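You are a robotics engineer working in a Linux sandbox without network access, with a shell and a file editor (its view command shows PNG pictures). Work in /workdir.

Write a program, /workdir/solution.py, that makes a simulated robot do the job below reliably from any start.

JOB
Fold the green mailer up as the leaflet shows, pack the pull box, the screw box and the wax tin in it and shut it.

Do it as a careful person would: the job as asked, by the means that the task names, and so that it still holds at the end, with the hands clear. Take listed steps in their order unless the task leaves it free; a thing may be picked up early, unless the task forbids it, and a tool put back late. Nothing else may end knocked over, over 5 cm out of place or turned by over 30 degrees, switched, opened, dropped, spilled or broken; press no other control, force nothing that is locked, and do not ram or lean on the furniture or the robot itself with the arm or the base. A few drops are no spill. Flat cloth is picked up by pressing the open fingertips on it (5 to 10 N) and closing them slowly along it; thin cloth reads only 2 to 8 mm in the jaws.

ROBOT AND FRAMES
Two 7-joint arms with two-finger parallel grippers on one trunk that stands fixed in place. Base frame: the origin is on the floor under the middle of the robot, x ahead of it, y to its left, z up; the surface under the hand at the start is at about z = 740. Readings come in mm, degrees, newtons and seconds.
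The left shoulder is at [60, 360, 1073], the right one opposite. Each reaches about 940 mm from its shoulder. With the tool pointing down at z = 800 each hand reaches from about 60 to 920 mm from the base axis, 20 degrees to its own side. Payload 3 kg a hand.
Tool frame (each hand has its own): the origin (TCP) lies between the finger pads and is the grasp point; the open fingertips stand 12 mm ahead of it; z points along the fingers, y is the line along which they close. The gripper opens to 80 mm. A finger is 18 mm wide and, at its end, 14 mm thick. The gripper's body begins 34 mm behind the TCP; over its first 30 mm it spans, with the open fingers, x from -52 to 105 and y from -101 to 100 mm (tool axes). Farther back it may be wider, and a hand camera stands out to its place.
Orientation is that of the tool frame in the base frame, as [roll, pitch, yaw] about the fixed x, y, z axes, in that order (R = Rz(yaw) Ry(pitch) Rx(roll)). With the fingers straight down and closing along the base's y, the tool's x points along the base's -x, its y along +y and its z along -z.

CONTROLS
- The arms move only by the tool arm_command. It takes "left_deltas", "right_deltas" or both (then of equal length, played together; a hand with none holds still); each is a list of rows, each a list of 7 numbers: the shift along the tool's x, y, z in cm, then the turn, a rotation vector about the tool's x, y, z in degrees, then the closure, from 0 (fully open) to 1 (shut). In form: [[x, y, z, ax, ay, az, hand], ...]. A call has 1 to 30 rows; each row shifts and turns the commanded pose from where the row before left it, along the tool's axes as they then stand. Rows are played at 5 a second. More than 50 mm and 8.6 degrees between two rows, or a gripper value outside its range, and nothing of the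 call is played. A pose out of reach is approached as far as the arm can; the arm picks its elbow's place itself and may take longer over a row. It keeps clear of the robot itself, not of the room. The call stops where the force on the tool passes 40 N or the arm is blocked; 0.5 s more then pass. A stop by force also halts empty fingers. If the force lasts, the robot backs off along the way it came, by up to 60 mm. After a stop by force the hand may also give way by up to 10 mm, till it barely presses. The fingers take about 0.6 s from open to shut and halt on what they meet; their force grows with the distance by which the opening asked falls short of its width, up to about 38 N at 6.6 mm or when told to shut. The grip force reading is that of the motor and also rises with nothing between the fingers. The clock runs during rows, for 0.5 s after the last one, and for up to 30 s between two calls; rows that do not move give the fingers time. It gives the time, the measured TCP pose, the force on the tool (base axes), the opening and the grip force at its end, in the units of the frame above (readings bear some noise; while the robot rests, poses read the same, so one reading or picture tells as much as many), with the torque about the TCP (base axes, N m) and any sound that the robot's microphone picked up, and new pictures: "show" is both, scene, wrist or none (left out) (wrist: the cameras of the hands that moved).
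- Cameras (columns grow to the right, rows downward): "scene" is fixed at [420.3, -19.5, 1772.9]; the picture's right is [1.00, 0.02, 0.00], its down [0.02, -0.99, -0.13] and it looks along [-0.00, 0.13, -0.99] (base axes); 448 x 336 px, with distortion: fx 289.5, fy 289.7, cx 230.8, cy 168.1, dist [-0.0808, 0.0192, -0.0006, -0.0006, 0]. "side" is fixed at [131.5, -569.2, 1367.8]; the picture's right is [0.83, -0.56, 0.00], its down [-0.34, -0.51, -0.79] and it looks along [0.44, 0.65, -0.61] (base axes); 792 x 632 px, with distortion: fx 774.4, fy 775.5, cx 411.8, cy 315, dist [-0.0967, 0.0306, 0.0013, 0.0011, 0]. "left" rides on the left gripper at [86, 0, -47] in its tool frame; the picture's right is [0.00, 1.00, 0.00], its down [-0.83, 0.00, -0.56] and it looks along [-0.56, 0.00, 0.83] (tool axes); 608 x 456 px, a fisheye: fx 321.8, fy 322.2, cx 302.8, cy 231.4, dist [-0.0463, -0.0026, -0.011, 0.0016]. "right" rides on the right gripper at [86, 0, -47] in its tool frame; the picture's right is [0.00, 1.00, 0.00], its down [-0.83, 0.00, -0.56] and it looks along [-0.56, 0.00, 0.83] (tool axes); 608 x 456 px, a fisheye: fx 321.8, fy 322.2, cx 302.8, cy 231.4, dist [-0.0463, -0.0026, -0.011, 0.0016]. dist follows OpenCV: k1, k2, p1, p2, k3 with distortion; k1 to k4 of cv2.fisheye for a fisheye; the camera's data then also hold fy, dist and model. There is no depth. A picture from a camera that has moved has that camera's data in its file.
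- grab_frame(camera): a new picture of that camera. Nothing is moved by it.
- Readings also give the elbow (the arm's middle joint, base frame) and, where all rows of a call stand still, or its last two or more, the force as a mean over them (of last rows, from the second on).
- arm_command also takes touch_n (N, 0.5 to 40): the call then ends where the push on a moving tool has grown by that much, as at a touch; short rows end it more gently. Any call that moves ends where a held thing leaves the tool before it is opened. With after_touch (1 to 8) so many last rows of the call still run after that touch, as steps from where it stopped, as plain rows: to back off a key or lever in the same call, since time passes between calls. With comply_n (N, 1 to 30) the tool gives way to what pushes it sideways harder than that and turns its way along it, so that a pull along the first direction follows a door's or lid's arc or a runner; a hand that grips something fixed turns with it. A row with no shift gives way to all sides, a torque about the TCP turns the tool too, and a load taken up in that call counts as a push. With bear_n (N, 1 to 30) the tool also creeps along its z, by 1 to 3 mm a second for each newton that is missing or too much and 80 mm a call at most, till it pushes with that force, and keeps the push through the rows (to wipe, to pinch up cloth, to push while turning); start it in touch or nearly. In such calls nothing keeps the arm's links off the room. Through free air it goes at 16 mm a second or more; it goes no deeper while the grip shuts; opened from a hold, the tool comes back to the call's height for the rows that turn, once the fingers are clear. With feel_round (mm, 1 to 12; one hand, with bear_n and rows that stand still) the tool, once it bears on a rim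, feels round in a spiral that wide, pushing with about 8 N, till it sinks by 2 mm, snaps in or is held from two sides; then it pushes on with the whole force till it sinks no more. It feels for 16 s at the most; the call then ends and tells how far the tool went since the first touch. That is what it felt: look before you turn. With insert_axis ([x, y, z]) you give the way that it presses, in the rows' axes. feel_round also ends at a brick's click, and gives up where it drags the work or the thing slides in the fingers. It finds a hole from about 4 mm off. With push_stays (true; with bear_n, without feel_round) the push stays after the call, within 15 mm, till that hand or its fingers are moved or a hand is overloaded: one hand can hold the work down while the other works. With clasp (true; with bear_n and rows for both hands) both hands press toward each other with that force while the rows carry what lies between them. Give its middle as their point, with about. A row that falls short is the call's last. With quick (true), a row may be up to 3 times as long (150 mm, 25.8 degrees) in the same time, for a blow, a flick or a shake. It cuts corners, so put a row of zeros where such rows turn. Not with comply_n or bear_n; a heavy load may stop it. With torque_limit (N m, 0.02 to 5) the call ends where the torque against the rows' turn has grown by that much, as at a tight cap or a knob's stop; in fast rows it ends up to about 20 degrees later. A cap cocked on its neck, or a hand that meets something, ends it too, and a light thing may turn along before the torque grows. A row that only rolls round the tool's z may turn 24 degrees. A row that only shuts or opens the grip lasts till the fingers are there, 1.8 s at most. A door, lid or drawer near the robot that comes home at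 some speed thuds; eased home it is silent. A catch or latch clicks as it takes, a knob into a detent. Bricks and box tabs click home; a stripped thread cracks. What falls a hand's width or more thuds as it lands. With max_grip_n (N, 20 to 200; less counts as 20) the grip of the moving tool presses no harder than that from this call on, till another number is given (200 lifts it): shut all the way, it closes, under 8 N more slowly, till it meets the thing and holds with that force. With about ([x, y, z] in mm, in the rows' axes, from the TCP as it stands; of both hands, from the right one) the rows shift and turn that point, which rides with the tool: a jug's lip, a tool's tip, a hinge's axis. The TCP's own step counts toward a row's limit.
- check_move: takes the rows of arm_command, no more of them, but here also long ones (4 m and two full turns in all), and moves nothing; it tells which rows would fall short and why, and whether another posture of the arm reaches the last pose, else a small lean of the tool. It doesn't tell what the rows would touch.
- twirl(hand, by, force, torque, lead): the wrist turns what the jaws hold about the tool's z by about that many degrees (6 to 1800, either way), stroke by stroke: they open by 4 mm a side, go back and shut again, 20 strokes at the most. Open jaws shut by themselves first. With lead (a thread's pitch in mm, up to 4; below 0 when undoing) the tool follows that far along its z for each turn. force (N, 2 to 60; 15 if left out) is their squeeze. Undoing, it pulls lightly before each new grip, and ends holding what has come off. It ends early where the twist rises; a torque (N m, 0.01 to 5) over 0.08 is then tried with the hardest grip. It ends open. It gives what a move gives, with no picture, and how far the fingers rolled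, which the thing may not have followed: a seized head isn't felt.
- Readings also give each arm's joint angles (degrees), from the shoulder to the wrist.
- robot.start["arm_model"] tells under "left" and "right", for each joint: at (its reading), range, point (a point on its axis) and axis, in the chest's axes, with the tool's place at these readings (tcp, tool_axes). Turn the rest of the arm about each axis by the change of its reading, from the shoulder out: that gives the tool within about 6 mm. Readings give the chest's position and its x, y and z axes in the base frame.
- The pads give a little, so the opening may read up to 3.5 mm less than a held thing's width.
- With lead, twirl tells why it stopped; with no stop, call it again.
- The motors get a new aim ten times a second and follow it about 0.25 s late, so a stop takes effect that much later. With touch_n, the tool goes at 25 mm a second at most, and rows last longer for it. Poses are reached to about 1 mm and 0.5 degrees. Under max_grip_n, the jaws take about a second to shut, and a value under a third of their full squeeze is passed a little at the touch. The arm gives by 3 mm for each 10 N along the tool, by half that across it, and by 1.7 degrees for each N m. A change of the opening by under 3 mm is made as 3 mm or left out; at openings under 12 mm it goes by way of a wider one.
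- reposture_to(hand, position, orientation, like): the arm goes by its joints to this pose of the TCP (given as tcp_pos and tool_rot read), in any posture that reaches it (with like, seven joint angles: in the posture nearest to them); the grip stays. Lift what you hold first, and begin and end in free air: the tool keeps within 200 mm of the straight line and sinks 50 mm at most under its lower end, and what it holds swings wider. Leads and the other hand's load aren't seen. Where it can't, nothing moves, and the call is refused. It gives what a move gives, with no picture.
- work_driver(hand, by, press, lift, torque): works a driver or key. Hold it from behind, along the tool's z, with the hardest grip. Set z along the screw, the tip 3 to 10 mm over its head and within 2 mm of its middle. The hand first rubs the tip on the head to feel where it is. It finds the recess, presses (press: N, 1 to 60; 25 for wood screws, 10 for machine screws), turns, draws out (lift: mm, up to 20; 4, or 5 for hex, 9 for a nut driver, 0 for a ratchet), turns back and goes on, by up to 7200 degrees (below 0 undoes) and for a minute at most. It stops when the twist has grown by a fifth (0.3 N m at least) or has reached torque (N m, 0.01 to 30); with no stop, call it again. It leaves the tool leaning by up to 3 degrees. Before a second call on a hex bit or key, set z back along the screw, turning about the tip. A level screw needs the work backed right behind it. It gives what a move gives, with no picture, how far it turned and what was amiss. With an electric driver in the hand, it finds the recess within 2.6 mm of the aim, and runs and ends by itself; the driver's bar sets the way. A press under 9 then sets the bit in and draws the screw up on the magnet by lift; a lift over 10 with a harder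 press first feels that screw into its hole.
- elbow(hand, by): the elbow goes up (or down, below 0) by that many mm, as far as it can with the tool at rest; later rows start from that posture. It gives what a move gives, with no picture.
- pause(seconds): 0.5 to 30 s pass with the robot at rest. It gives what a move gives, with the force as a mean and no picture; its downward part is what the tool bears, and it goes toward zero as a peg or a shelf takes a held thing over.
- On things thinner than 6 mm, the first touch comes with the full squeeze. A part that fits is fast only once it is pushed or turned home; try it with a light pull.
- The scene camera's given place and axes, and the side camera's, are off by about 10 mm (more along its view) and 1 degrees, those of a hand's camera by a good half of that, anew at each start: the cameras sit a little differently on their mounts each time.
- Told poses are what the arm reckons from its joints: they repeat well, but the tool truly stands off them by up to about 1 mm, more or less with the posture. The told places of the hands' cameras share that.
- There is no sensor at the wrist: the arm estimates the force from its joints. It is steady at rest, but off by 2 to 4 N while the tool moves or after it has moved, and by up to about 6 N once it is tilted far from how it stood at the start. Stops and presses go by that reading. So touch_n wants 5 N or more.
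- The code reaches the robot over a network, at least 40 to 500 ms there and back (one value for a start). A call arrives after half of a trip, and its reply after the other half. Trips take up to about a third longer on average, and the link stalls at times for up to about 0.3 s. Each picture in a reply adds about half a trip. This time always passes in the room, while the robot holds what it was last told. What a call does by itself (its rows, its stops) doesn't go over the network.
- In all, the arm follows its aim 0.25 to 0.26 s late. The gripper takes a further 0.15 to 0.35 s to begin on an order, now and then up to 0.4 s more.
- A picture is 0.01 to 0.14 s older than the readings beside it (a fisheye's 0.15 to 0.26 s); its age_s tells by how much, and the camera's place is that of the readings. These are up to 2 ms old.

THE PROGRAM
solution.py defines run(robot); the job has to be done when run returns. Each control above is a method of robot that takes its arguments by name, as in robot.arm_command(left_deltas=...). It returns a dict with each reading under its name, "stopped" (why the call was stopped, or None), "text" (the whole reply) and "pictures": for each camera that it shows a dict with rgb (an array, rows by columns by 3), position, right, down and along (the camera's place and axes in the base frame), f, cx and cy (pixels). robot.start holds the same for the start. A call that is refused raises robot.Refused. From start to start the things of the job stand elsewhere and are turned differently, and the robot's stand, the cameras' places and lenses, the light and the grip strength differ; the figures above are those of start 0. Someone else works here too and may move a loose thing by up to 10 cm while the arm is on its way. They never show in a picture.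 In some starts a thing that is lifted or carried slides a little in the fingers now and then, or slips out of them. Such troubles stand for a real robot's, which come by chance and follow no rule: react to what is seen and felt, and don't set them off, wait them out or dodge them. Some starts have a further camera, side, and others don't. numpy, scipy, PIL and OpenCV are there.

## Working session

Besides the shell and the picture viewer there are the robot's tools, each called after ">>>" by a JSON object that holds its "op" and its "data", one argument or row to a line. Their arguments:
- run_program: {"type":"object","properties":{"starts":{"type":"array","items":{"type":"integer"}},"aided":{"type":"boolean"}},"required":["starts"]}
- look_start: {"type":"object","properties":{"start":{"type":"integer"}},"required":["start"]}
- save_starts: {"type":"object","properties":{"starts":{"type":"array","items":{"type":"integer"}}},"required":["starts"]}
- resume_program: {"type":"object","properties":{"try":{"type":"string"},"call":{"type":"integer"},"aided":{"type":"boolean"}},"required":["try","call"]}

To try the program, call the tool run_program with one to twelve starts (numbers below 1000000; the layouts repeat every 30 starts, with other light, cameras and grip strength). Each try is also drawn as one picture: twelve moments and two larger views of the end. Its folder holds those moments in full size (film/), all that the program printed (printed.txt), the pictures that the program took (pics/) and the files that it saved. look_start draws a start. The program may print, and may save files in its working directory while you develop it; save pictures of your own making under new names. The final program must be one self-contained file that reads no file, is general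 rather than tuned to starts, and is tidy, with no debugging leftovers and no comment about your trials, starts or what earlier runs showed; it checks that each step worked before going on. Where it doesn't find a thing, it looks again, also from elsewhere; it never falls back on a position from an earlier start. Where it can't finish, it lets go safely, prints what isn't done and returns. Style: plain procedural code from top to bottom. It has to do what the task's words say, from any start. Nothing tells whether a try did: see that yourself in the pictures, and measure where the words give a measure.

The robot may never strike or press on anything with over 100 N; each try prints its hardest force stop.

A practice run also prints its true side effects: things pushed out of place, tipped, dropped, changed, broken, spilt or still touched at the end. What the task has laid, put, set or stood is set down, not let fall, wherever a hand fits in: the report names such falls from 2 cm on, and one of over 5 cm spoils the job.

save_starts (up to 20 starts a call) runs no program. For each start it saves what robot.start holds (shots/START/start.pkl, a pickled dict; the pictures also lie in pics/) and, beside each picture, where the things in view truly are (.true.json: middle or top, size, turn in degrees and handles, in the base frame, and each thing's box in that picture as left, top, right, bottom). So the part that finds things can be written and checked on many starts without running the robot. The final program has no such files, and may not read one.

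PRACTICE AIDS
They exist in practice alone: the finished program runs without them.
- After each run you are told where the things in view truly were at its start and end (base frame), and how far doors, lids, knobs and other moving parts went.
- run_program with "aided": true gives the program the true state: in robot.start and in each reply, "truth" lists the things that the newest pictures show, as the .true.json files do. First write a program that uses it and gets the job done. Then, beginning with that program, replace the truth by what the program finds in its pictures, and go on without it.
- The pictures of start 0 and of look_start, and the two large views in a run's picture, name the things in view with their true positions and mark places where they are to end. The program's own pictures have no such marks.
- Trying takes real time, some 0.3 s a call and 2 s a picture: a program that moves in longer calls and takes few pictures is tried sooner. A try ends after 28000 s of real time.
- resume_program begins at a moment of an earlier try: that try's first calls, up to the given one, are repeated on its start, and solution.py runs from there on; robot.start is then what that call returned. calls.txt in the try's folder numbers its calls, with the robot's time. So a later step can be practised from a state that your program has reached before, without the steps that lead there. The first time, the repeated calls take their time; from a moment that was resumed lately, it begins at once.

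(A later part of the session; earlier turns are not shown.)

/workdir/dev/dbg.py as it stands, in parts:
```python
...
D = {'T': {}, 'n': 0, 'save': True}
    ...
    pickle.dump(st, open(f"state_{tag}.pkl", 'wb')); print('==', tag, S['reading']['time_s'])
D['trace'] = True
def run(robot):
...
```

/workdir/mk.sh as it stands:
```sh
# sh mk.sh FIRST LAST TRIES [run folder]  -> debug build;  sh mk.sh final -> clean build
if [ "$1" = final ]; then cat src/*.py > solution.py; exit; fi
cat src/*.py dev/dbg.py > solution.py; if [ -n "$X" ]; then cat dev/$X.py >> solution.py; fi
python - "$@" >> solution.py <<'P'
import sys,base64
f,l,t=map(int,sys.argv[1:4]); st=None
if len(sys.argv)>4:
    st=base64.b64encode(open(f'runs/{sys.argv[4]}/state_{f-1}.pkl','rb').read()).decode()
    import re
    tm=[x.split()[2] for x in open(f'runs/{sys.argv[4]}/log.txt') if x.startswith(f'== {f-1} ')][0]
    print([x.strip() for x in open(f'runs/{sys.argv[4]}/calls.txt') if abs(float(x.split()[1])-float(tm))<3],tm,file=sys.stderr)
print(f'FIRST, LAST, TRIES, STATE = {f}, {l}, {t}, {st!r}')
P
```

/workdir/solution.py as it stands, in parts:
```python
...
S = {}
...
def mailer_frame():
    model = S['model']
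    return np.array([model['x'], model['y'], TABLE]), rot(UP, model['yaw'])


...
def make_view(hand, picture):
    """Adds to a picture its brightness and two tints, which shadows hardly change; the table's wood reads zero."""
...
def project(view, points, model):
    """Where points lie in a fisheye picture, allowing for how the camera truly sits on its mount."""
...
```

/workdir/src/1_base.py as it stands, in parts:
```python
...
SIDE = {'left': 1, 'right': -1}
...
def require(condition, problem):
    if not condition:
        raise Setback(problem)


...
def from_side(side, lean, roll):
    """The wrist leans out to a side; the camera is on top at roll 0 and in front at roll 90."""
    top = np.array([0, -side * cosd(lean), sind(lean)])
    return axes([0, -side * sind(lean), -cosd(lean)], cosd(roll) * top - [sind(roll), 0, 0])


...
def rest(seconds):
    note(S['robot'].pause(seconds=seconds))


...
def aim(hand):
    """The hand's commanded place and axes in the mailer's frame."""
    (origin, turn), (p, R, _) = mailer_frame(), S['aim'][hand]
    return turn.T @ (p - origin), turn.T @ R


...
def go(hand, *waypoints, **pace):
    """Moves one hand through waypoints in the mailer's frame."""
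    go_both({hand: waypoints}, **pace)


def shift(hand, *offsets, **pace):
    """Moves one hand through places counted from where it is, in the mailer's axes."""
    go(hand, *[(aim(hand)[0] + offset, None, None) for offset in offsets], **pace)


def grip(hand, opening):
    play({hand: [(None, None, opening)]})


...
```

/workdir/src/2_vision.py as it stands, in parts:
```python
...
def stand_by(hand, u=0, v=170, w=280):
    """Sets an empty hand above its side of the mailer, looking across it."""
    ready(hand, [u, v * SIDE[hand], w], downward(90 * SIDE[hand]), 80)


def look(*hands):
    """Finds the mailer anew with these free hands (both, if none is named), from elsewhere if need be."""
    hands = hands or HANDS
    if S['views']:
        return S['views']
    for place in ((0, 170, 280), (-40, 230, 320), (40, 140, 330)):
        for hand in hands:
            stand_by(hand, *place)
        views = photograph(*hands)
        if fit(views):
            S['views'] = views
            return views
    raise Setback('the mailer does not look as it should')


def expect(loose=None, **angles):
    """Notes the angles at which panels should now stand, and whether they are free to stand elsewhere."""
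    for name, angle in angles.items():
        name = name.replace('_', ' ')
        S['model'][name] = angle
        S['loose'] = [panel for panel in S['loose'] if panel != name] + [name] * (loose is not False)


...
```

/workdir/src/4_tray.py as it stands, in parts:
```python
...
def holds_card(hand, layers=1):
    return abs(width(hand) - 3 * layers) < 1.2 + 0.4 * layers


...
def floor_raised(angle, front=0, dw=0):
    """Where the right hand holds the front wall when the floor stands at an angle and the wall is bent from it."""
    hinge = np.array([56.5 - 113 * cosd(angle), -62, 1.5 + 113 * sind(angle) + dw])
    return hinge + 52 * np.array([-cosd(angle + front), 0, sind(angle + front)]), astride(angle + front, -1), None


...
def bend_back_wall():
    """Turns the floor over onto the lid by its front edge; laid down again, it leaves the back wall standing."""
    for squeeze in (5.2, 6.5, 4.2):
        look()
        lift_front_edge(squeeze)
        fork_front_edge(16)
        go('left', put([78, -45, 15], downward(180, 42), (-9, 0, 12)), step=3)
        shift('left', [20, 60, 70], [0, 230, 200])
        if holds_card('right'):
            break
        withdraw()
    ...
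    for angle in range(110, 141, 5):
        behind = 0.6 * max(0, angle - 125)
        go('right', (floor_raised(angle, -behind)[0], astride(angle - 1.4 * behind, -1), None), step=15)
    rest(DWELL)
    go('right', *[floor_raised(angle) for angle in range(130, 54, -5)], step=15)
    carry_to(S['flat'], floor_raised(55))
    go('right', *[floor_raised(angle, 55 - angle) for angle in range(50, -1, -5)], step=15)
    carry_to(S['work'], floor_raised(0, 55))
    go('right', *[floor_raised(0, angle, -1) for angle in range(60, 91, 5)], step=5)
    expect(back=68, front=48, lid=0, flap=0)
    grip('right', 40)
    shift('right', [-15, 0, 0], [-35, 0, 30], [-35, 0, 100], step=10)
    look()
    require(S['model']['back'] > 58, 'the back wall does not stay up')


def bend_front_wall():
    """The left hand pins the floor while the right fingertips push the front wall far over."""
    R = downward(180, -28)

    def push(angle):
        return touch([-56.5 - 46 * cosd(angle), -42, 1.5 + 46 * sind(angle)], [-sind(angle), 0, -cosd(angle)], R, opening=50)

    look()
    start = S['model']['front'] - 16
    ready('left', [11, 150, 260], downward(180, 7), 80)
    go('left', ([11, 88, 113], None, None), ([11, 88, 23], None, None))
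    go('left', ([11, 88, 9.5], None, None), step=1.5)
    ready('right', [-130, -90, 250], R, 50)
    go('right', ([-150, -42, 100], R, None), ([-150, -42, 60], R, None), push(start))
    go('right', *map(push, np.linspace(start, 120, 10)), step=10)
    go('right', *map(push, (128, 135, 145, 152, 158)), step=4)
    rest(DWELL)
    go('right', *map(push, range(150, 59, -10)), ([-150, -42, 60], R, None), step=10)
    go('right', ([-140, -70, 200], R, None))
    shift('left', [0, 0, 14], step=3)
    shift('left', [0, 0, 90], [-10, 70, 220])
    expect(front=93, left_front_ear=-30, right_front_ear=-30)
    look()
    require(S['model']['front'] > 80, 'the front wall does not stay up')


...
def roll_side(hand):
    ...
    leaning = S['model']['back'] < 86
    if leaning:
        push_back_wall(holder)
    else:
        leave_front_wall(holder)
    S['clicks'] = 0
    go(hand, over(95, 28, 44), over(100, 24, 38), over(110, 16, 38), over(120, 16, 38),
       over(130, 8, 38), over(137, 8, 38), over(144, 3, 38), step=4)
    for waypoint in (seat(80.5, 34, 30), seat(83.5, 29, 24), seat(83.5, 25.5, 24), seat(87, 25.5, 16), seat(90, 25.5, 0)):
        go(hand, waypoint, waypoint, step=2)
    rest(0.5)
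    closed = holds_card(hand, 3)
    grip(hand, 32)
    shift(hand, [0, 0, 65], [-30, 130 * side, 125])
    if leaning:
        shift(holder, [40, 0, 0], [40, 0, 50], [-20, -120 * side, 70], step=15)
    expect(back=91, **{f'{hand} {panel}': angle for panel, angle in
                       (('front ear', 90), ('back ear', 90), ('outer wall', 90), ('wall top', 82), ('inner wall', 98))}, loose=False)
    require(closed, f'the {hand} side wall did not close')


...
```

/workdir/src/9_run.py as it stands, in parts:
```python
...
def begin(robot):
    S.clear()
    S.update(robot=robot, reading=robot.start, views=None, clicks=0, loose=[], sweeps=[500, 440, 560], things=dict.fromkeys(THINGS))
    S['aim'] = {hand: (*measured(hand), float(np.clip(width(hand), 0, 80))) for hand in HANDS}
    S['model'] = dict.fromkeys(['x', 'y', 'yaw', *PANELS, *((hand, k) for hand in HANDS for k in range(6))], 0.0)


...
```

```bash
cd /workdir; awk '/^== 5 /{p=1} p' runs/044_start0/log.txt | cut -c1-200 | sed -n 28,50p; echo; awk '/^== 1 /{p=1} p' runs/044_start14/log.txt | grep "==\|roll_side:9[67]\|TEXT\|Could\|square\|bend_back_wall:82\|lift_front_edge:7[56]" | cut -c1-200
```

```text
  614 raise_side:923 l(-58.4,64.4,45.7) w2.8 F5 r(-5.9,-132.6,115.9) w0.0 F1 (482,2,742,6,t0) front=90 LFE=89 LBE=89 LOW=88 LWT=69 LIW=83 RFE=88 ROW=74 RWT=6 RIW=5
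  617 roll_side:954 l(-58.5,64.6,45.6) w2.8 F6 r(-5.9,-152.6,100.5) w50.4 F3 (481,2,742,6,t0) front=90 LFE=89 LBE=89 LOW=88 LWT=69 LIW=83 RFE=89 ROW=76 RWT=4 RIW=4
  621 roll_side:955 l(-58.5,64.5,45.6) w2.8 F4 r(-5.7,-87.5,78.4) w50.7 F3 (481,2,742,6,t0) front=90 LFE=89 LOW=88 LWT=69 LIW=83 RFE=90 RBE=90 ROW=90 RWT=46 RIW=12
  623 roll_side:956 l(-58.5,64.7,45.6) w2.8 F7 r(-5.3,-80.8,66.0) w50.6 F3 (481,2,742,6,t0) front=90 LFE=89 LOW=88 LWT=69 LIW=83 RFE=90 RBE=90 ROW=90 RWT=69 RIW=11
  624 leave_front_wall:870 l(-58.8,64.9,46.7) w2.8 F2 r(-5.4,-80.7,65.9) w50.7 F3 (481,2,742,6,t0) front=90 LFE=89 LOW=88 LWT=69 LIW=83 RFE=90 RBE=90 ROW=90 RWT=70 RIW=11
  625 leave_front_wall:871 l(-58.6,63.7,48.2) w39.7 F3 r(-5.2,-80.9,65.9) w50.6 F4 (482,2,741,5,t0) front=90 LFE=89 LOW=87 LWT=67 LIW=80 RFE=90 RBE=90 ROW=90 RWT=70 RIW=10
  628 leave_front_wall:872 r(-5.3,-80.9,65.7) w50.6 F1 (481,3,741,5,t0) front=90 back=82 LFE=86 RFE=90 RBE=89 ROW=89 RWT=72 RIW=9
  631 roll_side:963 r(-5.6,-77.6,36.7) w37.7 F5 (482,1,741,6,t0) front=90 back=83 LFE=86 LBE=80 RFE=89 RBE=89 ROW=88 RWT=86 RIW=58
  632 roll_side:966 r(-5.6,-80.1,35.0) w29.9 F2 (482,1,741,6,t0) front=90 back=83 LFE=86 LBE=81 RFE=89 RBE=89 ROW=88 RWT=86 RIW=67
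  634 roll_side:966 r(-5.7,-83.7,29.0) w24.4 F3 (482,0,741,6,t0) front=90 back=84 LFE=86 LBE=81 RFE=89 RBE=89 ROW=89 RWT=87 RIW=75
  636 roll_side:966 r(-5.7,-83.6,27.9) w24.5 F5 (482,0,741,6,t0) front=90 back=84 LFE=86 LBE=81 RFE=89 RBE=89 ROW=89 RWT=88 RIW=75
  637 roll_side:966 r(-5.1,-85.8,28.8) w18.0 F6 (483,1,742,6,t0) front=90 back=83 LFE=86 LBE=80 RFE=89 RBE=89 ROW=89 RWT=79 RIW=90
  638 roll_side:966 r(-4.8,-89.0,29.6) w8.9 F9 (483,2,741,6,t0) front=90 back=82 LFE=86 LBE=80 RFE=90 RBE=90 ROW=90 RWT=70 RIW=110
  640 roll_side:967 r(-4.8,-89.0,29.6) w8.9 F11 (482,2,742,6,t0) front=90 back=83 LFE=86 LBE=80 RFE=90 RBE=90 ROW=90 RWT=70 RIW=110
  642 roll_side:969 r(-5.1,-89.2,29.9) w32.0 F4 (483,-7,741,6,t0) front=90 back=82 LFE=86 LBE=80 RFE=89 RBE=89 ROW=88 RWT=69 RIW=88
  644 roll_side:970 r(-35.9,-220.0,150.4) w31.9 F3 (380,-142,797,16,t79) front=88 back=80 LFE=86 LIW=62 RFE=85 RBE=83 ROW=52 RWT=50 RIW=60
  644 look:437 r(-35.8,-220.0,150.4) w31.9 F3 (380,-142,797,16,t79) front=88 back=80 LFE=86 LIW=62 RFE=85 RBE=83 ROW=52 RWT=50 RIW=60
  646 look:437 r(-35.8,-220.1,150.4) w31.9 F3 (380,-142,797,16,t79) front=88 back=80 LFE=86 LIW=62 RFE=85 RBE=83 ROW=52 RWT=50 RIW=60
  647 look:437 r(-35.9,-220.0,150.4) w31.9 F3 (380,-142,797,16,t79) front=88 back=80 LFE=86 LIW=62 RFE=85 RBE=83 ROW=52 RWT=50 RIW=60
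  fit v28 q=0.03 (460.6,-65.3,8.4) lid=5 flap=2 | (380,-142,797,16,t79) front=88 LFE=86 LWT=53 LIW=62 RFE=85 RBE=83 ROW=52 RWT=50 RIW=60
  fit v28 q=0.01 (486.7,-142.3,6.1) lid=3 flap=-8 | (380,-142,797,16,t79) front=88 LFE=86 LWT=53 LIW=62 RFE=85 RBE=83 ROW=52 RWT=50 RIW=60
  fit v30 q=0.05 (488.9,-49.1,5.4) lid=3 flap=2 | (380,-142,797,16,t79) front=88 back=80 LFE=86 LWT=53 LIW=62 RFE=85 RBE=83 ROW=52 RWT=50 RIW=60
  fit v30 q=0.05 (433.4,-148.8,17.0) lid=-9 flap=2 | (380,-142,797,16,t79) front=88 back=80 LFE=86 LWT=53 LIW=62 RFE=85 RBE=83 ROW=52 RWT=50 RIW=60

== 1 129.8
  143 square_blank:724 l(82.0,161.0,24.3) w0.0 F2 r(-81.6,-161.2,24.0) w0.0 F1 (614,-21,741,37,t0) 
  146 square_blank:725 l(73.2,153.0,12.8) w0.0 F3 r(-73.9,-153.1,12.4) w0.0 F3 (614,-21,741,37,t0) 
  152 square_blank:732 l(80.6,157.5,13.2) w0.0 F3 r(13.8,-174.7,13.0) w0.0 F5 (503,-7,742,16,t0) 
  156 square_blank:732 l(73.2,152.5,13.1) w0.0 F4 r(-73.8,-152.8,12.8) w0.0 F2 (455,0,742,1,t0) 
  158 square_blank:733 l(79.9,159.0,24.3) w0.0 F2 r(-80.5,-159.5,24.3) w0.0 F3 (455,0,742,1,t0) 
== 2 174.0
  184 lift_front_edge:754 l(78.6,-45.3,24.9) w72.0 F4 r(-86.7,-62.4,23.7) w76.0 F2 (455,0,742,1,t0) 
  186 lift_front_edge:756 l(79.2,-44.6,17.6) w72.0 F14 r(-87.1,-62.1,24.0) w76.0 F2 (455,0,742,1,t0) 
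  188 lift_front_edge:757 l(79.3,-44.7,17.6) w72.0 F14 r(-83.5,-61.9,15.2) w76.0 F2 (455,0,742,1,t0) 
  190 lift_front_edge:759 l(81.8,-45.1,17.6) w72.0 F10 r(-72.9,-62.0,14.4) w77.0 F6 (458,-1,741,1,t0) 
  192 lift_front_edge:762 l(82.2,-45.3,17.5) w72.0 F10 r(-71.8,-62.4,13.3) w77.2 F10 (459,-1,741,1,t0) front=-2
  198 lift_front_edge:763 l(82.0,-45.2,17.4) w72.0 F10 r(-47.3,-62.0,99.0) w76.0 F4 (459,-1,742,1,t0) 
  202 lift_front_edge:763 l(81.9,-45.2,17.4) w72.0 F10 r(-22.3,-62.0,131.1) w76.0 F4 (459,-1,742,1,t0) 
  207 lift_front_edge:764 l(81.8,-45.2,17.4) w72.0 F10 r(-22.3,-62.0,131.0) w76.0 F4 (459,-1,742,1,t0) 
  212 lift_front_edge:765 l(81.8,-45.2,17.4) w72.0 F9 r(-95.1,-62.3,66.9) w76.0 F4 (459,-1,742,1,t0) 
  253 lift_front_edge:754 l(79.1,-44.5,25.4) w72.0 F4 r(-86.6,-62.3,24.1) w75.7 F4 (457,0,741,1,t0) 
  255 lift_front_edge:756 l(79.6,-44.8,17.6) w71.9 F13 r(-87.0,-62.0,24.4) w75.7 F4 (457,0,742,1,t0) 
  257 lift_front_edge:757 l(79.6,-44.9,17.6) w71.9 F13 r(-83.4,-62.0,15.0) w75.7 F4 (457,0,742,1,t0) 
  259 lift_front_edge:759 l(82.2,-45.1,17.6) w72.0 F11 r(-72.6,-62.3,13.7) w76.6 F7 (460,-1,742,1,t0) 
  261 lift_front_edge:762 l(82.7,-44.7,17.6) w72.0 F11 r(-71.1,-62.4,13.2) w77.0 F15 (462,0,741,1,t0) 
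  267 lift_front_edge:763 l(82.9,-44.4,18.0) w72.0 F10 r(-47.3,-62.6,98.4) w76.6 F9 (470,0,768,2,t27) front=6 back=27
  271 lift_front_edge:763 l(82.7,-44.5,18.0) w72.0 F11 r(-22.0,-61.9,130.4) w76.0 F4 (478,0,780,2,t42) front=6 back=41
  276 lift_front_edge:764 l(82.7,-44.5,18.0) w72.0 F11 r(-22.1,-62.0,130.5) w76.0 F4 (478,0,780,2,t42) front=6 back=41
  281 lift_front_edge:765 l(81.9,-44.8,17.5) w72.0 F11 r(-95.2,-61.5,67.6) w75.7 F4 (466,-1,759,2,t18) back=18 ROW=3
  348 bend_back_wall:820 r(-54.4,-62.0,57.4) w39.8 F2 (473,1,742,3,t0) front=42 back=70
  351 bend_back_wall:821 r(-91.5,-62.5,153.5) w39.8 F2 (473,1,742,3,t0) front=42 back=70
== 3 360.7
== 4 420.2
  547 roll_side:963 l(-6.2,77.0,37.5) w38.4 F5 r(18.1,-49.4,212.1) w60.3 F2 (473,0,741,3,t0) front=90 back=91 LFE=90 LBE=90 LOW=89 LWT=98 LIW=42
  549 roll_side:966 l(-5.3,80.2,35.4) w28.9 F4 r(18.2,-49.3,212.0) w60.3 F2 (475,-1,741,3,t0) front=90 back=91 lid=2 LFE=90 LBE=90 LOW=89 LWT=98 LIW=55
  550 roll_side:966 l(-5.6,82.1,30.8) w24.6 F9 r(18.2,-49.3,212.1) w60.3 F2 (474,-1,741,4,t0) front=90 back=91 lid=2 LFE=90 LBE=90 LOW=89 LWT=98 LIW=62
  551 roll_side:966 l(-5.9,82.2,28.4) w25.2 F9 r(18.1,-49.3,212.1) w60.3 F2 (474,-1,741,4,t0) front=90 back=91 lid=2 LFE=90 LBE=90 LOW=89 LWT=98 LIW=62
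  553 roll_side:966 l(-5.6,86.1,28.8) w20.8 F9 r(18.2,-49.3,212.1) w60.3 F1 (475,1,741,4,t0) front=90 back=91 lid=2 LFE=90 LBE=90 LOW=89 LWT=86 LIW=80
  554 roll_side:966 l(-5.4,90.7,29.8) w9.1 F13 r(18.1,-49.3,212.2) w60.3 F2 (476,0,742,4,t0) front=90 back=91 lid=2 LFE=90 LBE=90 LOW=90 LWT=70 LIW=111
  555 roll_side:967 l(-5.3,90.7,29.8) w9.1 F15 r(18.0,-49.4,212.2) w60.3 F2 (476,0,742,4,t0) front=90 back=91 lid=2 LFE=90 LBE=90 LOW=90 LWT=70 LIW=111
  558 roll_side:969 l(-5.6,90.8,30.0) w32.2 F4 r(18.2,-49.3,212.0) w60.3 F2 (473,8,741,3,t0) front=90 back=91 LFE=89 LBE=89 LOW=88 LWT=70 LIW=86
  560 roll_side:970 l(-35.7,220.4,150.6) w32.1 F3 r(18.4,-49.7,211.9) w60.3 F1 (466,13,742,0,t0) back=88 LFE=87 LBE=85 LOW=51 LWT=55 LIW=62
  564 roll_side:972 l(-35.5,220.0,150.7) w32.1 F2 (466,13,741,0,t0) front=90 back=81 LFE=87 LBE=79 LOW=51 LWT=55 LIW=60
== 5 572.0
  692 roll_side:963 r(-4.7,-75.0,44.5) w39.6 F23 (466,14,741,0,t0) front=90 back=70 LFE=87 LBE=78 RFE=89 RBE=89 ROW=89 RWT=34 RIW=102
  693 roll_side:966 r(-4.9,-75.9,42.9) w36.7 F25 (466,14,741,0,t0) front=90 back=71 LFE=87 LBE=78 RFE=90 RBE=89 ROW=89 RWT=30 RIW=109
  694 roll_side:966 r(-4.6,-76.4,41.5) w35.0 F33 (467,14,741,0,t0) front=90 back=71 LFE=87 LBE=78 RFE=90 RBE=89 ROW=90 RWT=30 RIW=111
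  696 roll_side:966 r(-4.6,-77.7,39.5) w32.8 F39 (467,13,741,0,t0) front=90 back=72 LFE=87 LBE=78 RFE=90 RBE=89 ROW=90 RWT=33 RIW=112
  698 roll_side:966 r(-4.6,-79.5,37.7) w30.9 F34 (467,12,741,0,t0) front=90 back=72 LFE=87 LBE=78 RFE=90 RBE=89 ROW=90 RWT=35 RIW=113
  699 roll_side:966 r(-4.2,-83.0,37.2) w30.6 F32 (467,9,741,0,t0) front=90 back=72 LFE=86 LBE=78 RFE=90 RBE=89 ROW=90 RWT=36 RIW=113
  700 roll_side:967 r(-4.1,-83.6,36.3) w29.2 F30 (467,9,741,0,t0) front=90 back=73 LFE=86 LBE=78 RFE=90 RBE=89 ROW=90 RWT=38 RIW=114
  702 roll_side:969 r(-3.7,-83.3,37.9) w36.5 F4 (468,6,741,0,t0) front=90 back=74 LFE=86 LBE=78 RFE=90 RBE=89 ROW=89 RWT=34 RIW=109
  TEXT 704.5 stopped in row 7 (right hand): the held thing left the tool; the commanded pose is now the measured one
  704 roll_side:970 r(-35.7,-219.6,150.8) w31.5 F3 (360,-139,770,26,t44) front=90 back=74 LFE=86 RFE=87 RBE=81 ROW=57 RWT=34 RIW=68
  TEXT 705.3 heard: thud, thud
  705 roll_side:970 r(-35.7,-219.7,150.6) w31.5 F2 (280,-164,26,5,t17) 
Could not fold the right side: the right side wall did not close ['run:1268', 'fold_side:984', 'roll_side:975', 'require:32']
Could not fold the right side: the mailer does not look as it should ['run:1268', 'fold_side:979', 'look:442']
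Could not fold the right side: the mailer does not look as it should ['run:1268', 'fold_side:979', 'look:442']
```

```bash
cd /workdir; cat > /tmp/slot.py <<'P'
import sys,pickle; sys.path.insert(0,'.')
from solution import *
st=pickle.load(open('runs/044_start0/state_0.pkl','rb')); S.update(st)
out=[]
for n in (4,5,7):
    v=pickle.load(open(f'runs/044_start0/v{n:03d}.pkl','rb')); view=make_view(v['hand'],v['pic'])
    o,T=mailer_frame(); s=1 if n<7 else -1
    row=[]
    for vs,h in ((np.arange(75,100,.1),3),(np.arange(205,230,.1),3)):
        us=np.arange(-60,60,.1)
        P=np.dstack([*np.meshgrid(us,vs*s),np.full((len(vs),len(us)),h)])@T.T+o
        im=cv2.remap(v['pic']['rgb'],project(view,P,S['model']).astype(np.float32),None,cv2.INTER_CUBIC)
        im=np.clip(im*1.8,0,255).astype(np.uint8)
        for k in range(0,250,50): cv2.line(im,(0,k),(1200,k),(255,255,0),1) if 0 else (cv2.line(im,(560,k),(640,k),(255,255,0),1),cv2.putText(im,f'{vs[k]:.0f}',(645,k+10),0,.5,(255,255,255)))
        row.append(im)
    out+=row if n==4 else row[:1]
cv2.imwrite('view/slot.png',np.vstack(out)[...,::-1])
P
python /tmp/slot.py
```

```text
(no output)
```

View /workdir/view/slot.png

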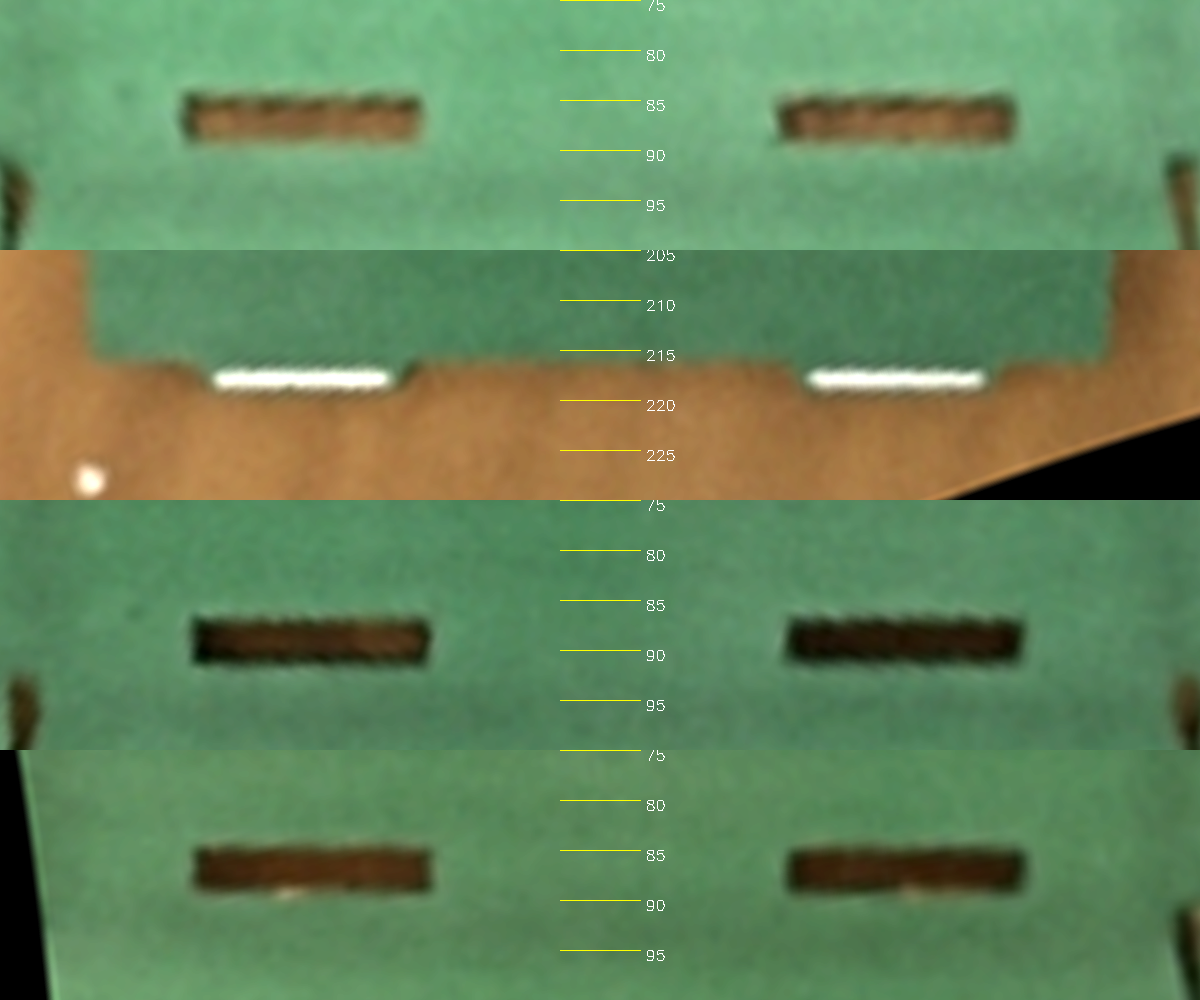

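```bash
cd /workdir; awk '$2>480 && $2<497' runs/044_start0/calls.txt; awk '$2>545 && $2<556' runs/044_start14/calls.txt
cat > dev/x1.py <<'P'

def run(robot):
    begin(robot); S['model'].update(x=481.0, y=1.3, yaw=6.2)
    hand, side = 'left', 1
    def seat(v, w, opening):
        return [-6, v * side, w], from_side(side, 0, 90), opening
    for waypoint in (seat(80.5, 34, 30), seat(83.5, 29, 24), seat(83.5, 25.5, 24), seat(87, 25.5, 16), seat(88.5, 25.5, 12.5), seat(90, 25.5, 9.3)):
        go(hand, waypoint, waypoint, step=2)
    rest(1)
    go(hand, seat(90, 23, 9.3), step=1)
    rest(1)
    grip(hand, 0)
    grip(hand, 14)
    rest(1)
P
X=x1 sh mk.sh 2 2 1
```

```text
225 480.9 s arm_command
226 485.1 s arm_command
227 486.5 s arm_command
228 489.1 s arm_command
229 490.5 s arm_command
230 492.2 s arm_command
231 493.4 s arm_command
232 495.1 s arm_command
233 496.2 s pause
241 546.8 s arm_command
242 548.6 s arm_command
243 550.0 s arm_command
244 551.4 s arm_command
245 552.6 s arm_command
246 554.4 s arm_command
247 555.4 s pause
```

>>> {"op": "resume_program", "data": {
  "try": "044_start0",
  "call": 226,
  "aided": true
}}

```text
start 0: the program ran to its end; ended at 504 s after 13 calls; force stops 0; side effects: mailer flap is still touched; mailer left roll is still touched; picture: runs/045_start0/film.png
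truly, at the start (base frame, mm): green mailer middle [371.0, 56.0, 741.0], turned -104.0 degrees; pull box middle [474.0, 386.0, 753.0], turned -145.0 degrees; green mailer inside top [375.0, 56.0, 743.0], turned -104.0 degrees; screw box middle [386.0, -200.0, 748.0], turned -69.0 degrees; wax tin middle [499.0, -234.0, 749.0], turned -90.0 degrees; green mailer left inner wall middle [416.0, 239.0, 741.0], turned to 0.0 degrees (shut 90.0, open 0.0); green mailer left back ear middle [481.0, 148.0, 741.0], turned to 0.0 degrees (shut 90.0, open 0.0); green mailer left wall top middle [408.0, 208.0, 741.0], turned to 0.0 degrees (shut 90.0, open 0.0); green mailer left outer wall middle [400.0, 176.0, 741.0], turned to -0.0 degrees (shut 90.0, open 0.0); green mailer left lid wing middle [562.0, 116.0, 741.0], turned to 0.0 degrees (shut 90.0, open 0.0); green mailer left front ear middle [316.0, 188.0, 741.0], turned to -0.0 degrees (shut 90.0, open 0.0); green mailer back wall middle [455.0, 36.0, 741.0], turned to -0.0 degrees (shut 90.0, open 0.0); green mailer lid middle [537.0, 16.0, 741.0], turned to -0.0 degrees (shut 90.0, open 0.0); green mailer right lid wing middle [513.0, -85.0, 741.0], turned to 0.0 degrees (shut 90.0, open 0.0); green mailer front wall middle [288.0, 77.0, 741.0], turned to 0.0 degrees (shut 90.0, open 0.0); green mailer tuck flap middle [615.0, -3.0, 741.0], turned to -0.0 degrees (shut 90.0, open 0.0)
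truly, at the end (base frame, mm): green mailer middle [480.0, 0.0, 741.0], turned -84.0 degrees; pull box middle [479.0, 440.0, 753.0], turned 180.0 degrees; green mailer inside top [484.0, 0.0, 743.0], turned -84.0 degrees; screw box middle [622.0, -440.0, 748.0], turned -90.0 degrees; wax tin middle [500.0, -440.0, 749.0], turned -88.0 degrees; green mailer left outer wall middle [470.0, 93.0, 771.0], turned to 89.6 degrees (shut 90.0, open 0.0); green mailer left inner wall middle [471.0, 86.0, 772.0], turned to 96.9 degrees (shut 90.0, open 0.0); green mailer left front ear middle [439.0, 86.0, 770.0], turned to 89.5 degrees (shut 90.0, open 0.0); green mailer left wall top middle [471.0, 90.0, 801.0], turned to 82.3 degrees (shut 90.0, open 0.0); green mailer left back ear middle [501.0, 93.0, 769.0], turned to 89.5 degrees (shut 90.0, open 0.0); green mailer tuck flap middle [528.0, 5.0, 936.0], turned to 1.4 degrees (shut 90.0, open 0.0); green mailer front wall middle [424.0, -6.0, 771.0], turned to 89.9 degrees (shut 90.0, open 0.0); green mailer left lid wing middle [521.0, 108.0, 856.0], turned to 0.2 degrees (shut 90.0, open 0.0); green mailer back wall middle [536.0, 6.0, 771.0], turned to 91.0 degrees (shut 90.0, open 0.0); green mailer lid middle [533.0, 5.0, 855.0], turned to 1.8 degrees (shut 90.0, open 0.0); green mailer right lid wing middle [544.0, -98.0, 856.0], turned to 0.2 degrees (shut 90.0, open 0.0)
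truly, parts that move: green mailer left inner wall turns from 90 (shut) to 0 (open) degrees: 0 at the start, -0.1 to 100.1 on the way, 96.9 at the end; green mailer left back ear turns from 90 (shut) to 0 (open) degrees: 0 at the start, 0 to 134.7 on the way, 89.5 at the end; green mailer left wall top turns from 90 (shut) to 0 (open) degrees: 0 at the start, 0 to 98.1 on the way, 82.3 at the end; green mailer left outer wall turns from 90 (shut) to 0 (open) degrees: -0 at the start, -2.2 to 90.5 on the way, 89.6 at the end; green mailer left lid wing turns from 90 (shut) to 0 (open) degrees: 0 at the start, 0 to 0.2 on the way, 0.2 at the end; green mailer left front ear turns from 90 (shut) to 0 (open) degrees: -0 at the start, -44 to 145.6 on the way, 89.5 at the end; green mailer back wall turns from 90 (shut) to 0 (open) degrees: -0 at the start, -0 to 137.4 on the way, 91 at the end; green mailer lid turns from 90 (shut) to 0 (open) degrees: -0 at the start, -0 to 8.6 on the way, 1.8 at the end
```

```bash
cd /workdir; cut -c1-200 runs/045_start0/log.txt
```

```text
  486 run:1283 l(-5.7,79.7,34.6) w29.9 F2 r(17.8,-49.8,211.6) w60.4 F2 (480,0,741,6,t0) front=90 back=90 lid=2 LFE=89 LBE=90 LOW=89 LWT=98 LIW=54
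  488 run:1283 l(-5.5,80.6,33.5) w22.2 F14 r(17.7,-49.8,211.7) w60.3 F2 (480,-3,741,6,t0) front=90 back=90 lid=2 LFE=90 LBE=90 LOW=89 LWT=95 LIW=67
  489 run:1283 l(-5.2,80.5,31.8) w22.6 F17 r(17.6,-49.8,211.7) w60.3 F2 (480,-3,741,6,t0) front=90 back=90 lid=2 LFE=90 LBE=90 LOW=89 LWT=95 LIW=67
  491 run:1283 l(-5.1,83.3,31.0) w18.0 F16 r(17.7,-49.8,211.7) w60.3 F2 (481,-2,741,6,t0) front=90 back=91 lid=2 LFE=90 LBE=90 LOW=89 LWT=80 LIW=88
  TEXT 492.3 stopped in row 2 (left hand): the held thing left the tool; the commanded pose is now the measured one
  492 run:1283 l(-5.2,87.3,29.0) w12.1 F2 r(17.9,-49.7,211.6) w60.3 F3 (480,-1,741,6,t0) front=90 back=91 lid=2 LFE=90 LBE=90 LOW=90 LWT=79 LIW=100
  TEXT 493.2 heard: click, click
  493 run:1283 l(-5.3,87.5,28.1) w12.1 F5 r(17.8,-49.8,211.6) w60.3 F3 (480,-1,742,6,t0) front=90 back=91 lid=2 LFE=90 LBE=90 LOW=90 LWT=81 LIW=98
  495 run:1283 l(-5.3,89.0,28.1) w9.5 F7 r(17.8,-49.8,211.6) w60.3 F3 (480,-1,742,6,t0) front=90 back=91 lid=2 LFE=90 LBE=90 LOW=90 LWT=82 LIW=98
  496 run:1284 l(-5.3,89.0,28.1) w9.5 F7 r(17.8,-49.8,211.7) w60.3 F3 (480,-1,742,6,t0) front=90 back=91 lid=2 LFE=90 LBE=90 LOW=90 LWT=82 LIW=98
  498 run:1285 l(-5.2,89.0,28.0) w9.5 F12 r(17.7,-49.8,211.7) w60.3 F3 (480,-1,742,6,t0) front=90 back=91 lid=2 LFE=90 LBE=90 LOW=90 LWT=82 LIW=98
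  499 run:1286 l(-5.2,89.1,28.0) w9.5 F12 r(17.7,-49.8,211.7) w60.3 F3 (480,-1,742,6,t0) front=90 back=91 lid=2 LFE=90 LBE=90 LOW=90 LWT=82 LIW=98
  500 run:1287 l(-5.2,89.1,28.0) w9.1 F12 r(17.7,-49.8,211.7) w60.3 F2 (480,-1,742,6,t0) front=90 back=91 lid=2 LFE=90 LBE=90 LOW=90 LWT=82 LIW=98
  502 run:1288 l(-5.0,89.4,28.1) w14.1 F2 r(17.9,-49.7,211.6) w60.3 F2 (480,0,741,6,t0) front=90 back=91 lid=2 LFE=90 LBE=90 LOW=90 LWT=82 LIW=97
  504 run:1289 l(-5.0,89.4,28.1) w14.1 F2 r(17.9,-49.7,211.6) w60.3 F2 (480,0,741,6,t0) front=90 back=91 lid=2 LFE=90 LBE=90 LOW=90 LWT=82 LIW=97
```

```bash
cd /workdir; cat > dev/ed.py <<'P'
def sub(f,a,b):
    f='src/'+f if '/' not in f else f
    s=open(f).read(); assert s.count(a)==1,(f,a,s.count(a)); open(f,'w').write(s.replace(a,b))
P
python - <<'P'
import sys; sys.path.insert(0,'dev')
from ed import sub
sub('4_tray.py','''    for waypoint in (seat(80.5, 34, 30), seat(83.5, 29, 24), seat(83.5, 25.5, 24), seat(87, 25.5, 16), seat(90, 25.5, 0)):
        go(hand, waypoint, waypoint, step=2)
    rest(0.5)
    closed = holds_card(hand, 3)
    grip(hand, 32)
''','''    go(hand, seat(80.5, 34, 30), seat(83.5, 29, 24), step=2)
    for w in (25.5, 23.5, 22):
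        for v, opening in ((83.5, 24), (87, 16), (88.5, 12.5), (90, 9.3)):
            go(hand, seat(v, w, opening), seat(v, w, opening), step=2)
        if S['clicks']:
            break
    require(S['clicks'], f'the tabs of the {hand} side wall did not click home')
    go(hand, seat(90, 29, 9.3), step=2)
    grip(hand, 32)
''')
sub('4_tray.py','''    require(closed, f'the {hand} side wall did not close')
''','')
sub('4_tray.py','''    go('right', *[floor_raised(0, angle, -1) for angle in range(60, 91, 5)], step=5)
    expect(back=68, front=48, lid=0, flap=0)
    grip('right', 40)
    shift('right', [-15, 0, 0], [-35, 0, 30], [-35, 0, 100], step=10)
''','''    go('right', *[floor_raised(0, angle, -1) for angle in (60, 70, 80, 90, 90, 90, 90, 80, 70, 58)], step=5)
    expect(back=69, front=43, lid=0, flap=0)
    grip('right', 44)
    shift('right', [-20, 0, 30], [-30, 0, 100], step=10)
''')
sub('4_tray.py',"(5.2, 6.5, 4.2)","(6, 7, 5, 6)")
sub('4_tray.py',"expect(front=93, left_front_ear=-30, right_front_ear=-30)","expect(front=91, left_front_ear=-26, right_front_ear=-26)")
# central hand leaves first
sub('2_vision.py','''        for hand in hands:
            stand_by(hand, *place)''','''        for hand in sorted(hands, key=lambda hand: SIDE[hand] * aim(hand)[0][1]):
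            stand_by(hand, *place)''')
sub('dev/dbg.py',"D['trace'] = True","""_clip = np.clip
D['trace'] = True""")
P
sh mk.sh 3 13 1 044_start0
```

```text
['113 180.7 s reposture_to', '114 182.0 s arm_command', '115 183.1 s pause', '116 183.1 s grab_frame', '117 183.2 s grab_frame'] 183.1
```

>>> {"op": "resume_program", "data": {
  "try": "044_start0",
  "call": 117,
  "aided": true
}}

```text
start 0: the program ran to its end; ended at 583 s after 160 calls; force stops 0; side effects: mailer flap is still touched; mailer left side is still touched; mailer left inner is still touched; mailer left roll is still touched; picture: runs/046_start0/film.png
truly, at the start (base frame, mm): green mailer middle [371.0, 56.0, 741.0], turned -104.0 degrees; pull box middle [474.0, 386.0, 753.0], turned -145.0 degrees; green mailer inside top [375.0, 56.0, 743.0], turned -104.0 degrees; screw box middle [386.0, -200.0, 748.0], turned -69.0 degrees; wax tin middle [499.0, -234.0, 749.0], turned -90.0 degrees; green mailer left inner wall middle [416.0, 239.0, 741.0], turned to 0.0 degrees (shut 90.0, open 0.0); green mailer left back ear middle [481.0, 148.0, 741.0], turned to 0.0 degrees (shut 90.0, open 0.0); green mailer left wall top middle [408.0, 208.0, 741.0], turned to 0.0 degrees (shut 90.0, open 0.0); green mailer left outer wall middle [400.0, 176.0, 741.0], turned to -0.0 degrees (shut 90.0, open 0.0); green mailer left lid wing middle [562.0, 116.0, 741.0], turned to 0.0 degrees (shut 90.0, open 0.0); green mailer left front ear middle [316.0, 188.0, 741.0], turned to -0.0 degrees (shut 90.0, open 0.0); green mailer back wall middle [455.0, 36.0, 741.0], turned to -0.0 degrees (shut 90.0, open 0.0); green mailer lid middle [537.0, 16.0, 741.0], turned to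 -0.0 degrees (shut 90.0, open 0.0); green mailer right lid wing middle [513.0, -85.0, 741.0], turned to 0.0 degrees (shut 90.0, open 0.0); green mailer front wall middle [288.0, 77.0, 741.0], turned to 0.0 degrees (shut 90.0, open 0.0); green mailer tuck flap middle [615.0, -3.0, 741.0], turned to -0.0 degrees (shut 90.0, open 0.0)
truly, at the end (base frame, mm): green mailer middle [456.0, -5.0, 744.0], turned -89.0 degrees; pull box middle [479.0, 440.0, 753.0], turned 180.0 degrees; green mailer inside top [460.0, -5.0, 745.0], turned -89.0 degrees; screw box middle [622.0, -440.0, 748.0], turned -90.0 degrees; wax tin middle [500.0, -440.0, 749.0], turned -88.0 degrees; green mailer left outer wall middle [455.0, 89.0, 771.0], turned to 89.7 degrees (shut 90.0, open 0.0); green mailer left inner wall middle [455.0, 81.0, 774.0], turned to 106.4 degrees (shut 90.0, open 0.0); green mailer left front ear middle [423.0, 85.0, 770.0], turned to 89.5 degrees (shut 90.0, open 0.0); green mailer left wall top middle [455.0, 87.0, 802.0], turned to 69.8 degrees (shut 90.0, open 0.0); green mailer left back ear middle [486.0, 86.0, 769.0], turned to 89.5 degrees (shut 90.0, open 0.0); green mailer tuck flap middle [502.0, 0.0, 938.0], turned to 1.5 degrees (shut 90.0, open 0.0); green mailer front wall middle [400.0, -5.0, 773.0], turned to 89.7 degrees (shut 90.0, open 0.0); green mailer left lid wing middle [506.0, 102.0, 856.0], turned to 0.2 degrees (shut 90.0, open 0.0); green mailer back wall middle [512.0, -4.0, 773.0], turned to 91.4 degrees (shut 90.0, open 0.0); green mailer right lid wing middle [509.0, -105.0, 861.0], turned to 0.1 degrees (shut 90.0, open 0.0); green mailer lid middle [508.0, -2.0, 857.0], turned to 2.0 degrees (shut 90.0, open 0.0)
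truly, parts that move: green mailer left inner wall turns from 90 (shut) to 0 (open) degrees: 0 at the start, 0 to 106.4 on the way, 106.4 at the end; green mailer left back ear turns from 90 (shut) to 0 (open) degrees: 0 at the start, 0 to 135.3 on the way, 89.5 at the end; green mailer left wall top turns from 90 (shut) to 0 (open) degrees: 0 at the start, 0 to 98.2 on the way, 69.8 at the end; green mailer left outer wall turns from 90 (shut) to 0 (open) degrees: -0 at the start, -2.1 to 90.5 on the way, 89.7 at the end; green mailer left lid wing turns from 90 (shut) to 0 (open) degrees: 0 at the start, 0 to 0.2 on the way, 0.2 at the end; green mailer left front ear turns from 90 (shut) to 0 (open) degrees: -0 at the start, -43.3 to 145.6 on the way, 89.5 at the end; green mailer back wall turns from 90 (shut) to 0 (open) degrees: -0 at the start, -0 to 137.5 on the way, 91.4 at the end; green mailer lid turns from 90 (shut) to 0 (open) degrees: -0 at the start, -0 to 8.2 on the way, 2 at the end
Could not fold the left side: the tabs of the left side wall did not click home
```

```bash
cd /workdir; cat > dev/lg.sh <<'P'
# sh dev/lg.sh RUN FROMSTEP [pattern]
awk -v s="$2" 'BEGIN{p=(s==0)} p; $1=="==" && $2==s-1 {p=1}' runs/$1*/log.txt | grep -E "${3:-.}" | sed 's/ L\?R\?[FB]E=\(89\|90\)//g; s/ [LR]OW=\(89\|90\)//g; s/ front=\(89\|90\)//; s/ [LR]WT=8[123]//g; s/ [LR]IW=9[789]//g' | cut -c1-210
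P
sh dev/lg.sh 046 3 "==|fit|TEXT|Could|spot"
```

```text
(no output)
```

```bash
cd /workdir; sed -i 's/BEGIN{p=(s==0)}/BEGIN{p=(s==0)}/' dev/lg.sh; sh dev/lg.sh 046 0 "==|fit|TEXT|Could|spot|roll_side|back_wall:8[12]" | tail -42
```

```text
  fit v101 q=1.02 (436.1,-0.0,-0.8)  | (436,0,742,-1,t0) 
  fit v103 q=0.89 (438.3,-0.2,-0.2)  | (439,0,744,0,t2) 
  322 bend_back_wall:812 r(114.8,-60.5,164.2) w2.6 F14 (493,0,797,1,t102) front=7 back=102 LOW=-2
  323 bend_back_wall:812 r(128.7,-61.6,159.6) w2.6 F12 (497,-1,795,1,t108) front=7 back=108
  324 bend_back_wall:812 r(140.5,-62.8,149.5) w2.6 F7 (495,-2,792,1,t118) front=2 back=118
  325 bend_back_wall:812 r(152.0,-62.0,140.6) w2.6 F4 (498,-1,789,0,t124) back=124
  325 bend_back_wall:812 r(160.9,-61.9,133.5) w2.6 F4 (501,-2,785,1,t130) front=-3 back=129
  326 bend_back_wall:812 r(169.5,-62.1,126.0) w2.6 F3 (505,-2,782,1,t135) front=-6 back=134
  327 bend_back_wall:812 r(177.8,-62.1,119.0) w2.8 F8 (508,-2,781,1,t140) front=-9 back=137 lid=2 ROW=-2
  348 bend_back_wall:813 r(178.2,-62.2,118.7) w2.8 F8 (508,-2,781,1,t140) front=-9 back=138 lid=2 ROW=-2
  351 bend_back_wall:814 r(-38.7,-62.4,137.8) w2.5 F4 (437,-2,787,0,t53) back=68
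  355 bend_back_wall:816 r(-87.0,-61.7,45.5) w2.6 F5 (444,-1,741,0,t0) front=52 back=68
  360 bend_back_wall:818 r(-85.1,-61.9,47.8) w2.6 F10 (452,-2,741,0,t0) front=56 back=70
  362 bend_back_wall:820 r(-85.1,-62.3,47.8) w44.1 F2 (453,-2,741,0,t0) front=42 back=70
  365 bend_back_wall:821 r(-114.6,-61.9,145.5) w44.1 F4 (453,-2,741,0,t0) front=42 back=70
  fit v105 q=1.02 (453.1,-2.2,-0.1) back=70 front=40 lid=0 flap=1 | (453,-2,741,0,t0) 
== 3 379.9
  fit v107 q=1.03 (456.3,-3.4,1.0) back=70 lid=0 flap=1 LFE=-23 RFE=-23 | (456,-3,742,1,t0) LFE=-23 RFE=-23
== 4 438.4
  fit v108 q=1.04 (456.2,-2.6,1.0) back=70 lid=1 flap=1 LFE=-24 RFE=-23 | (456,-3,741,1,t0) back=70 LFE=-23 RFE=-23
  544 roll_side:954 l(-5.6,153.2,100.1) w50.3 F3 r(-56.6,-64.6,46.1) w2.8 F8 (456,-3,742,1,t0) LFE=88 LBE=84 LOW=77 LWT=5 LIW=4 RFE=-23
  548 roll_side:955 l(-5.5,87.8,78.9) w50.6 F3 r(-56.6,-64.6,46.1) w2.8 F6 (457,-3,741,1,t0) back=68 LBE=96 LWT=46 LIW=12 RFE=-23
  550 roll_side:956 l(-5.5,82.0,66.9) w50.3 F4 r(-56.6,-64.6,46.1) w2.8 F6 (457,-3,741,1,t0) back=68 LBE=101 LWT=60 LIW=20 RFE=-23
  563 roll_side:963 l(-5.3,77.0,37.1) w37.7 F4 r(17.7,-50.1,212.2) w59.7 F2 (455,-5,741,1,t0) back=91 lid=2 LWT=98 LIW=45
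  566 roll_side:965 l(-6.0,83.7,29.1) w25.0 F4 r(17.7,-50.2,212.2) w59.7 F2 (455,-2,741,1,t0) back=91 lid=2 LWT=98 LIW=63
  TEXT 566.3 stopped in row 1 (left hand): the held thing left the tool; the commanded pose is now the measured one
  566 roll_side:968 l(-6.1,83.4,29.3) w23.4 F4 r(17.7,-50.1,212.2) w59.7 F3 (455,-3,741,1,t0) back=91 lid=2 LWT=94 LIW=68
  568 roll_side:968 l(-5.9,83.0,27.5) w24.4 F7 r(17.7,-50.2,212.2) w59.7 F3 (455,-3,741,1,t0) back=91 lid=2 LWT=94 LIW=68
  570 roll_side:968 l(-5.3,86.0,28.4) w18.6 F8 r(17.7,-50.2,212.2) w59.6 F2 (456,-3,741,1,t0) back=91 lid=2 LWT=80 LIW=88
  571 roll_side:968 l(-5.3,88.6,29.3) w13.4 F12 r(17.6,-50.2,212.3) w59.7 F2 (457,-3,741,2,t0) back=91 lid=3 LWT=71 LIW=104
  573 roll_side:968 l(-5.3,88.9,29.4) w12.7 F10 r(17.6,-50.2,212.2) w59.7 F2 (457,-3,741,2,t0) back=91 lid=3 LWT=70 LIW=104
  574 roll_side:968 l(-4.3,84.3,29.3) w23.6 F20 r(17.5,-50.2,212.3) w59.7 F2 (457,-7,741,1,t0) back=91 lid=2 LWT=71 LIW=105
  575 roll_side:968 l(-4.6,85.8,29.3) w15.7 F16 r(17.6,-50.2,212.3) w59.7 F2 (457,-6,743,1,t1) back=91 lid=2 LWT=71 LIW=105
  577 roll_side:968 l(-4.5,86.4,29.5) w13.0 F15 r(17.6,-50.3,212.2) w59.7 F2 (457,-6,743,1,t1) back=91 lid=2 LWT=70 LIW=106
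  578 roll_side:968 l(-4.5,86.7,29.5) w12.2 F15 r(17.6,-50.2,212.3) w59.7 F2 (456,-5,743,1,t1) back=91 lid=2 LWT=70 LIW=106
  579 roll_side:968 l(-4.6,85.4,29.3) w24.2 F18 r(17.5,-50.1,212.3) w59.6 F2 (456,-5,741,1,t0) back=91 lid=2 LWT=70 LIW=106
  580 roll_side:968 l(-4.6,85.7,29.3) w16.2 F17 r(17.5,-50.3,212.3) w59.7 F3 (456,-5,741,1,t0) back=91 lid=2 LWT=71 LIW=105
  582 roll_side:968 l(-4.6,86.8,29.4) w12.8 F20 r(17.6,-50.2,212.3) w59.7 F2 (456,-5,743,1,t1) back=91 lid=2 LWT=70 LIW=106
  583 roll_side:968 l(-4.4,87.1,29.3) w12.1 F18 r(17.5,-50.3,212.3) w59.7 F2 (456,-5,744,1,t1) back=91 lid=2 LWT=70 LIW=106
Could not fold the left side: the tabs of the left side wall did not click home ['run:1272', 'fold_side:987', 'roll_side:971', 'require:32']
```

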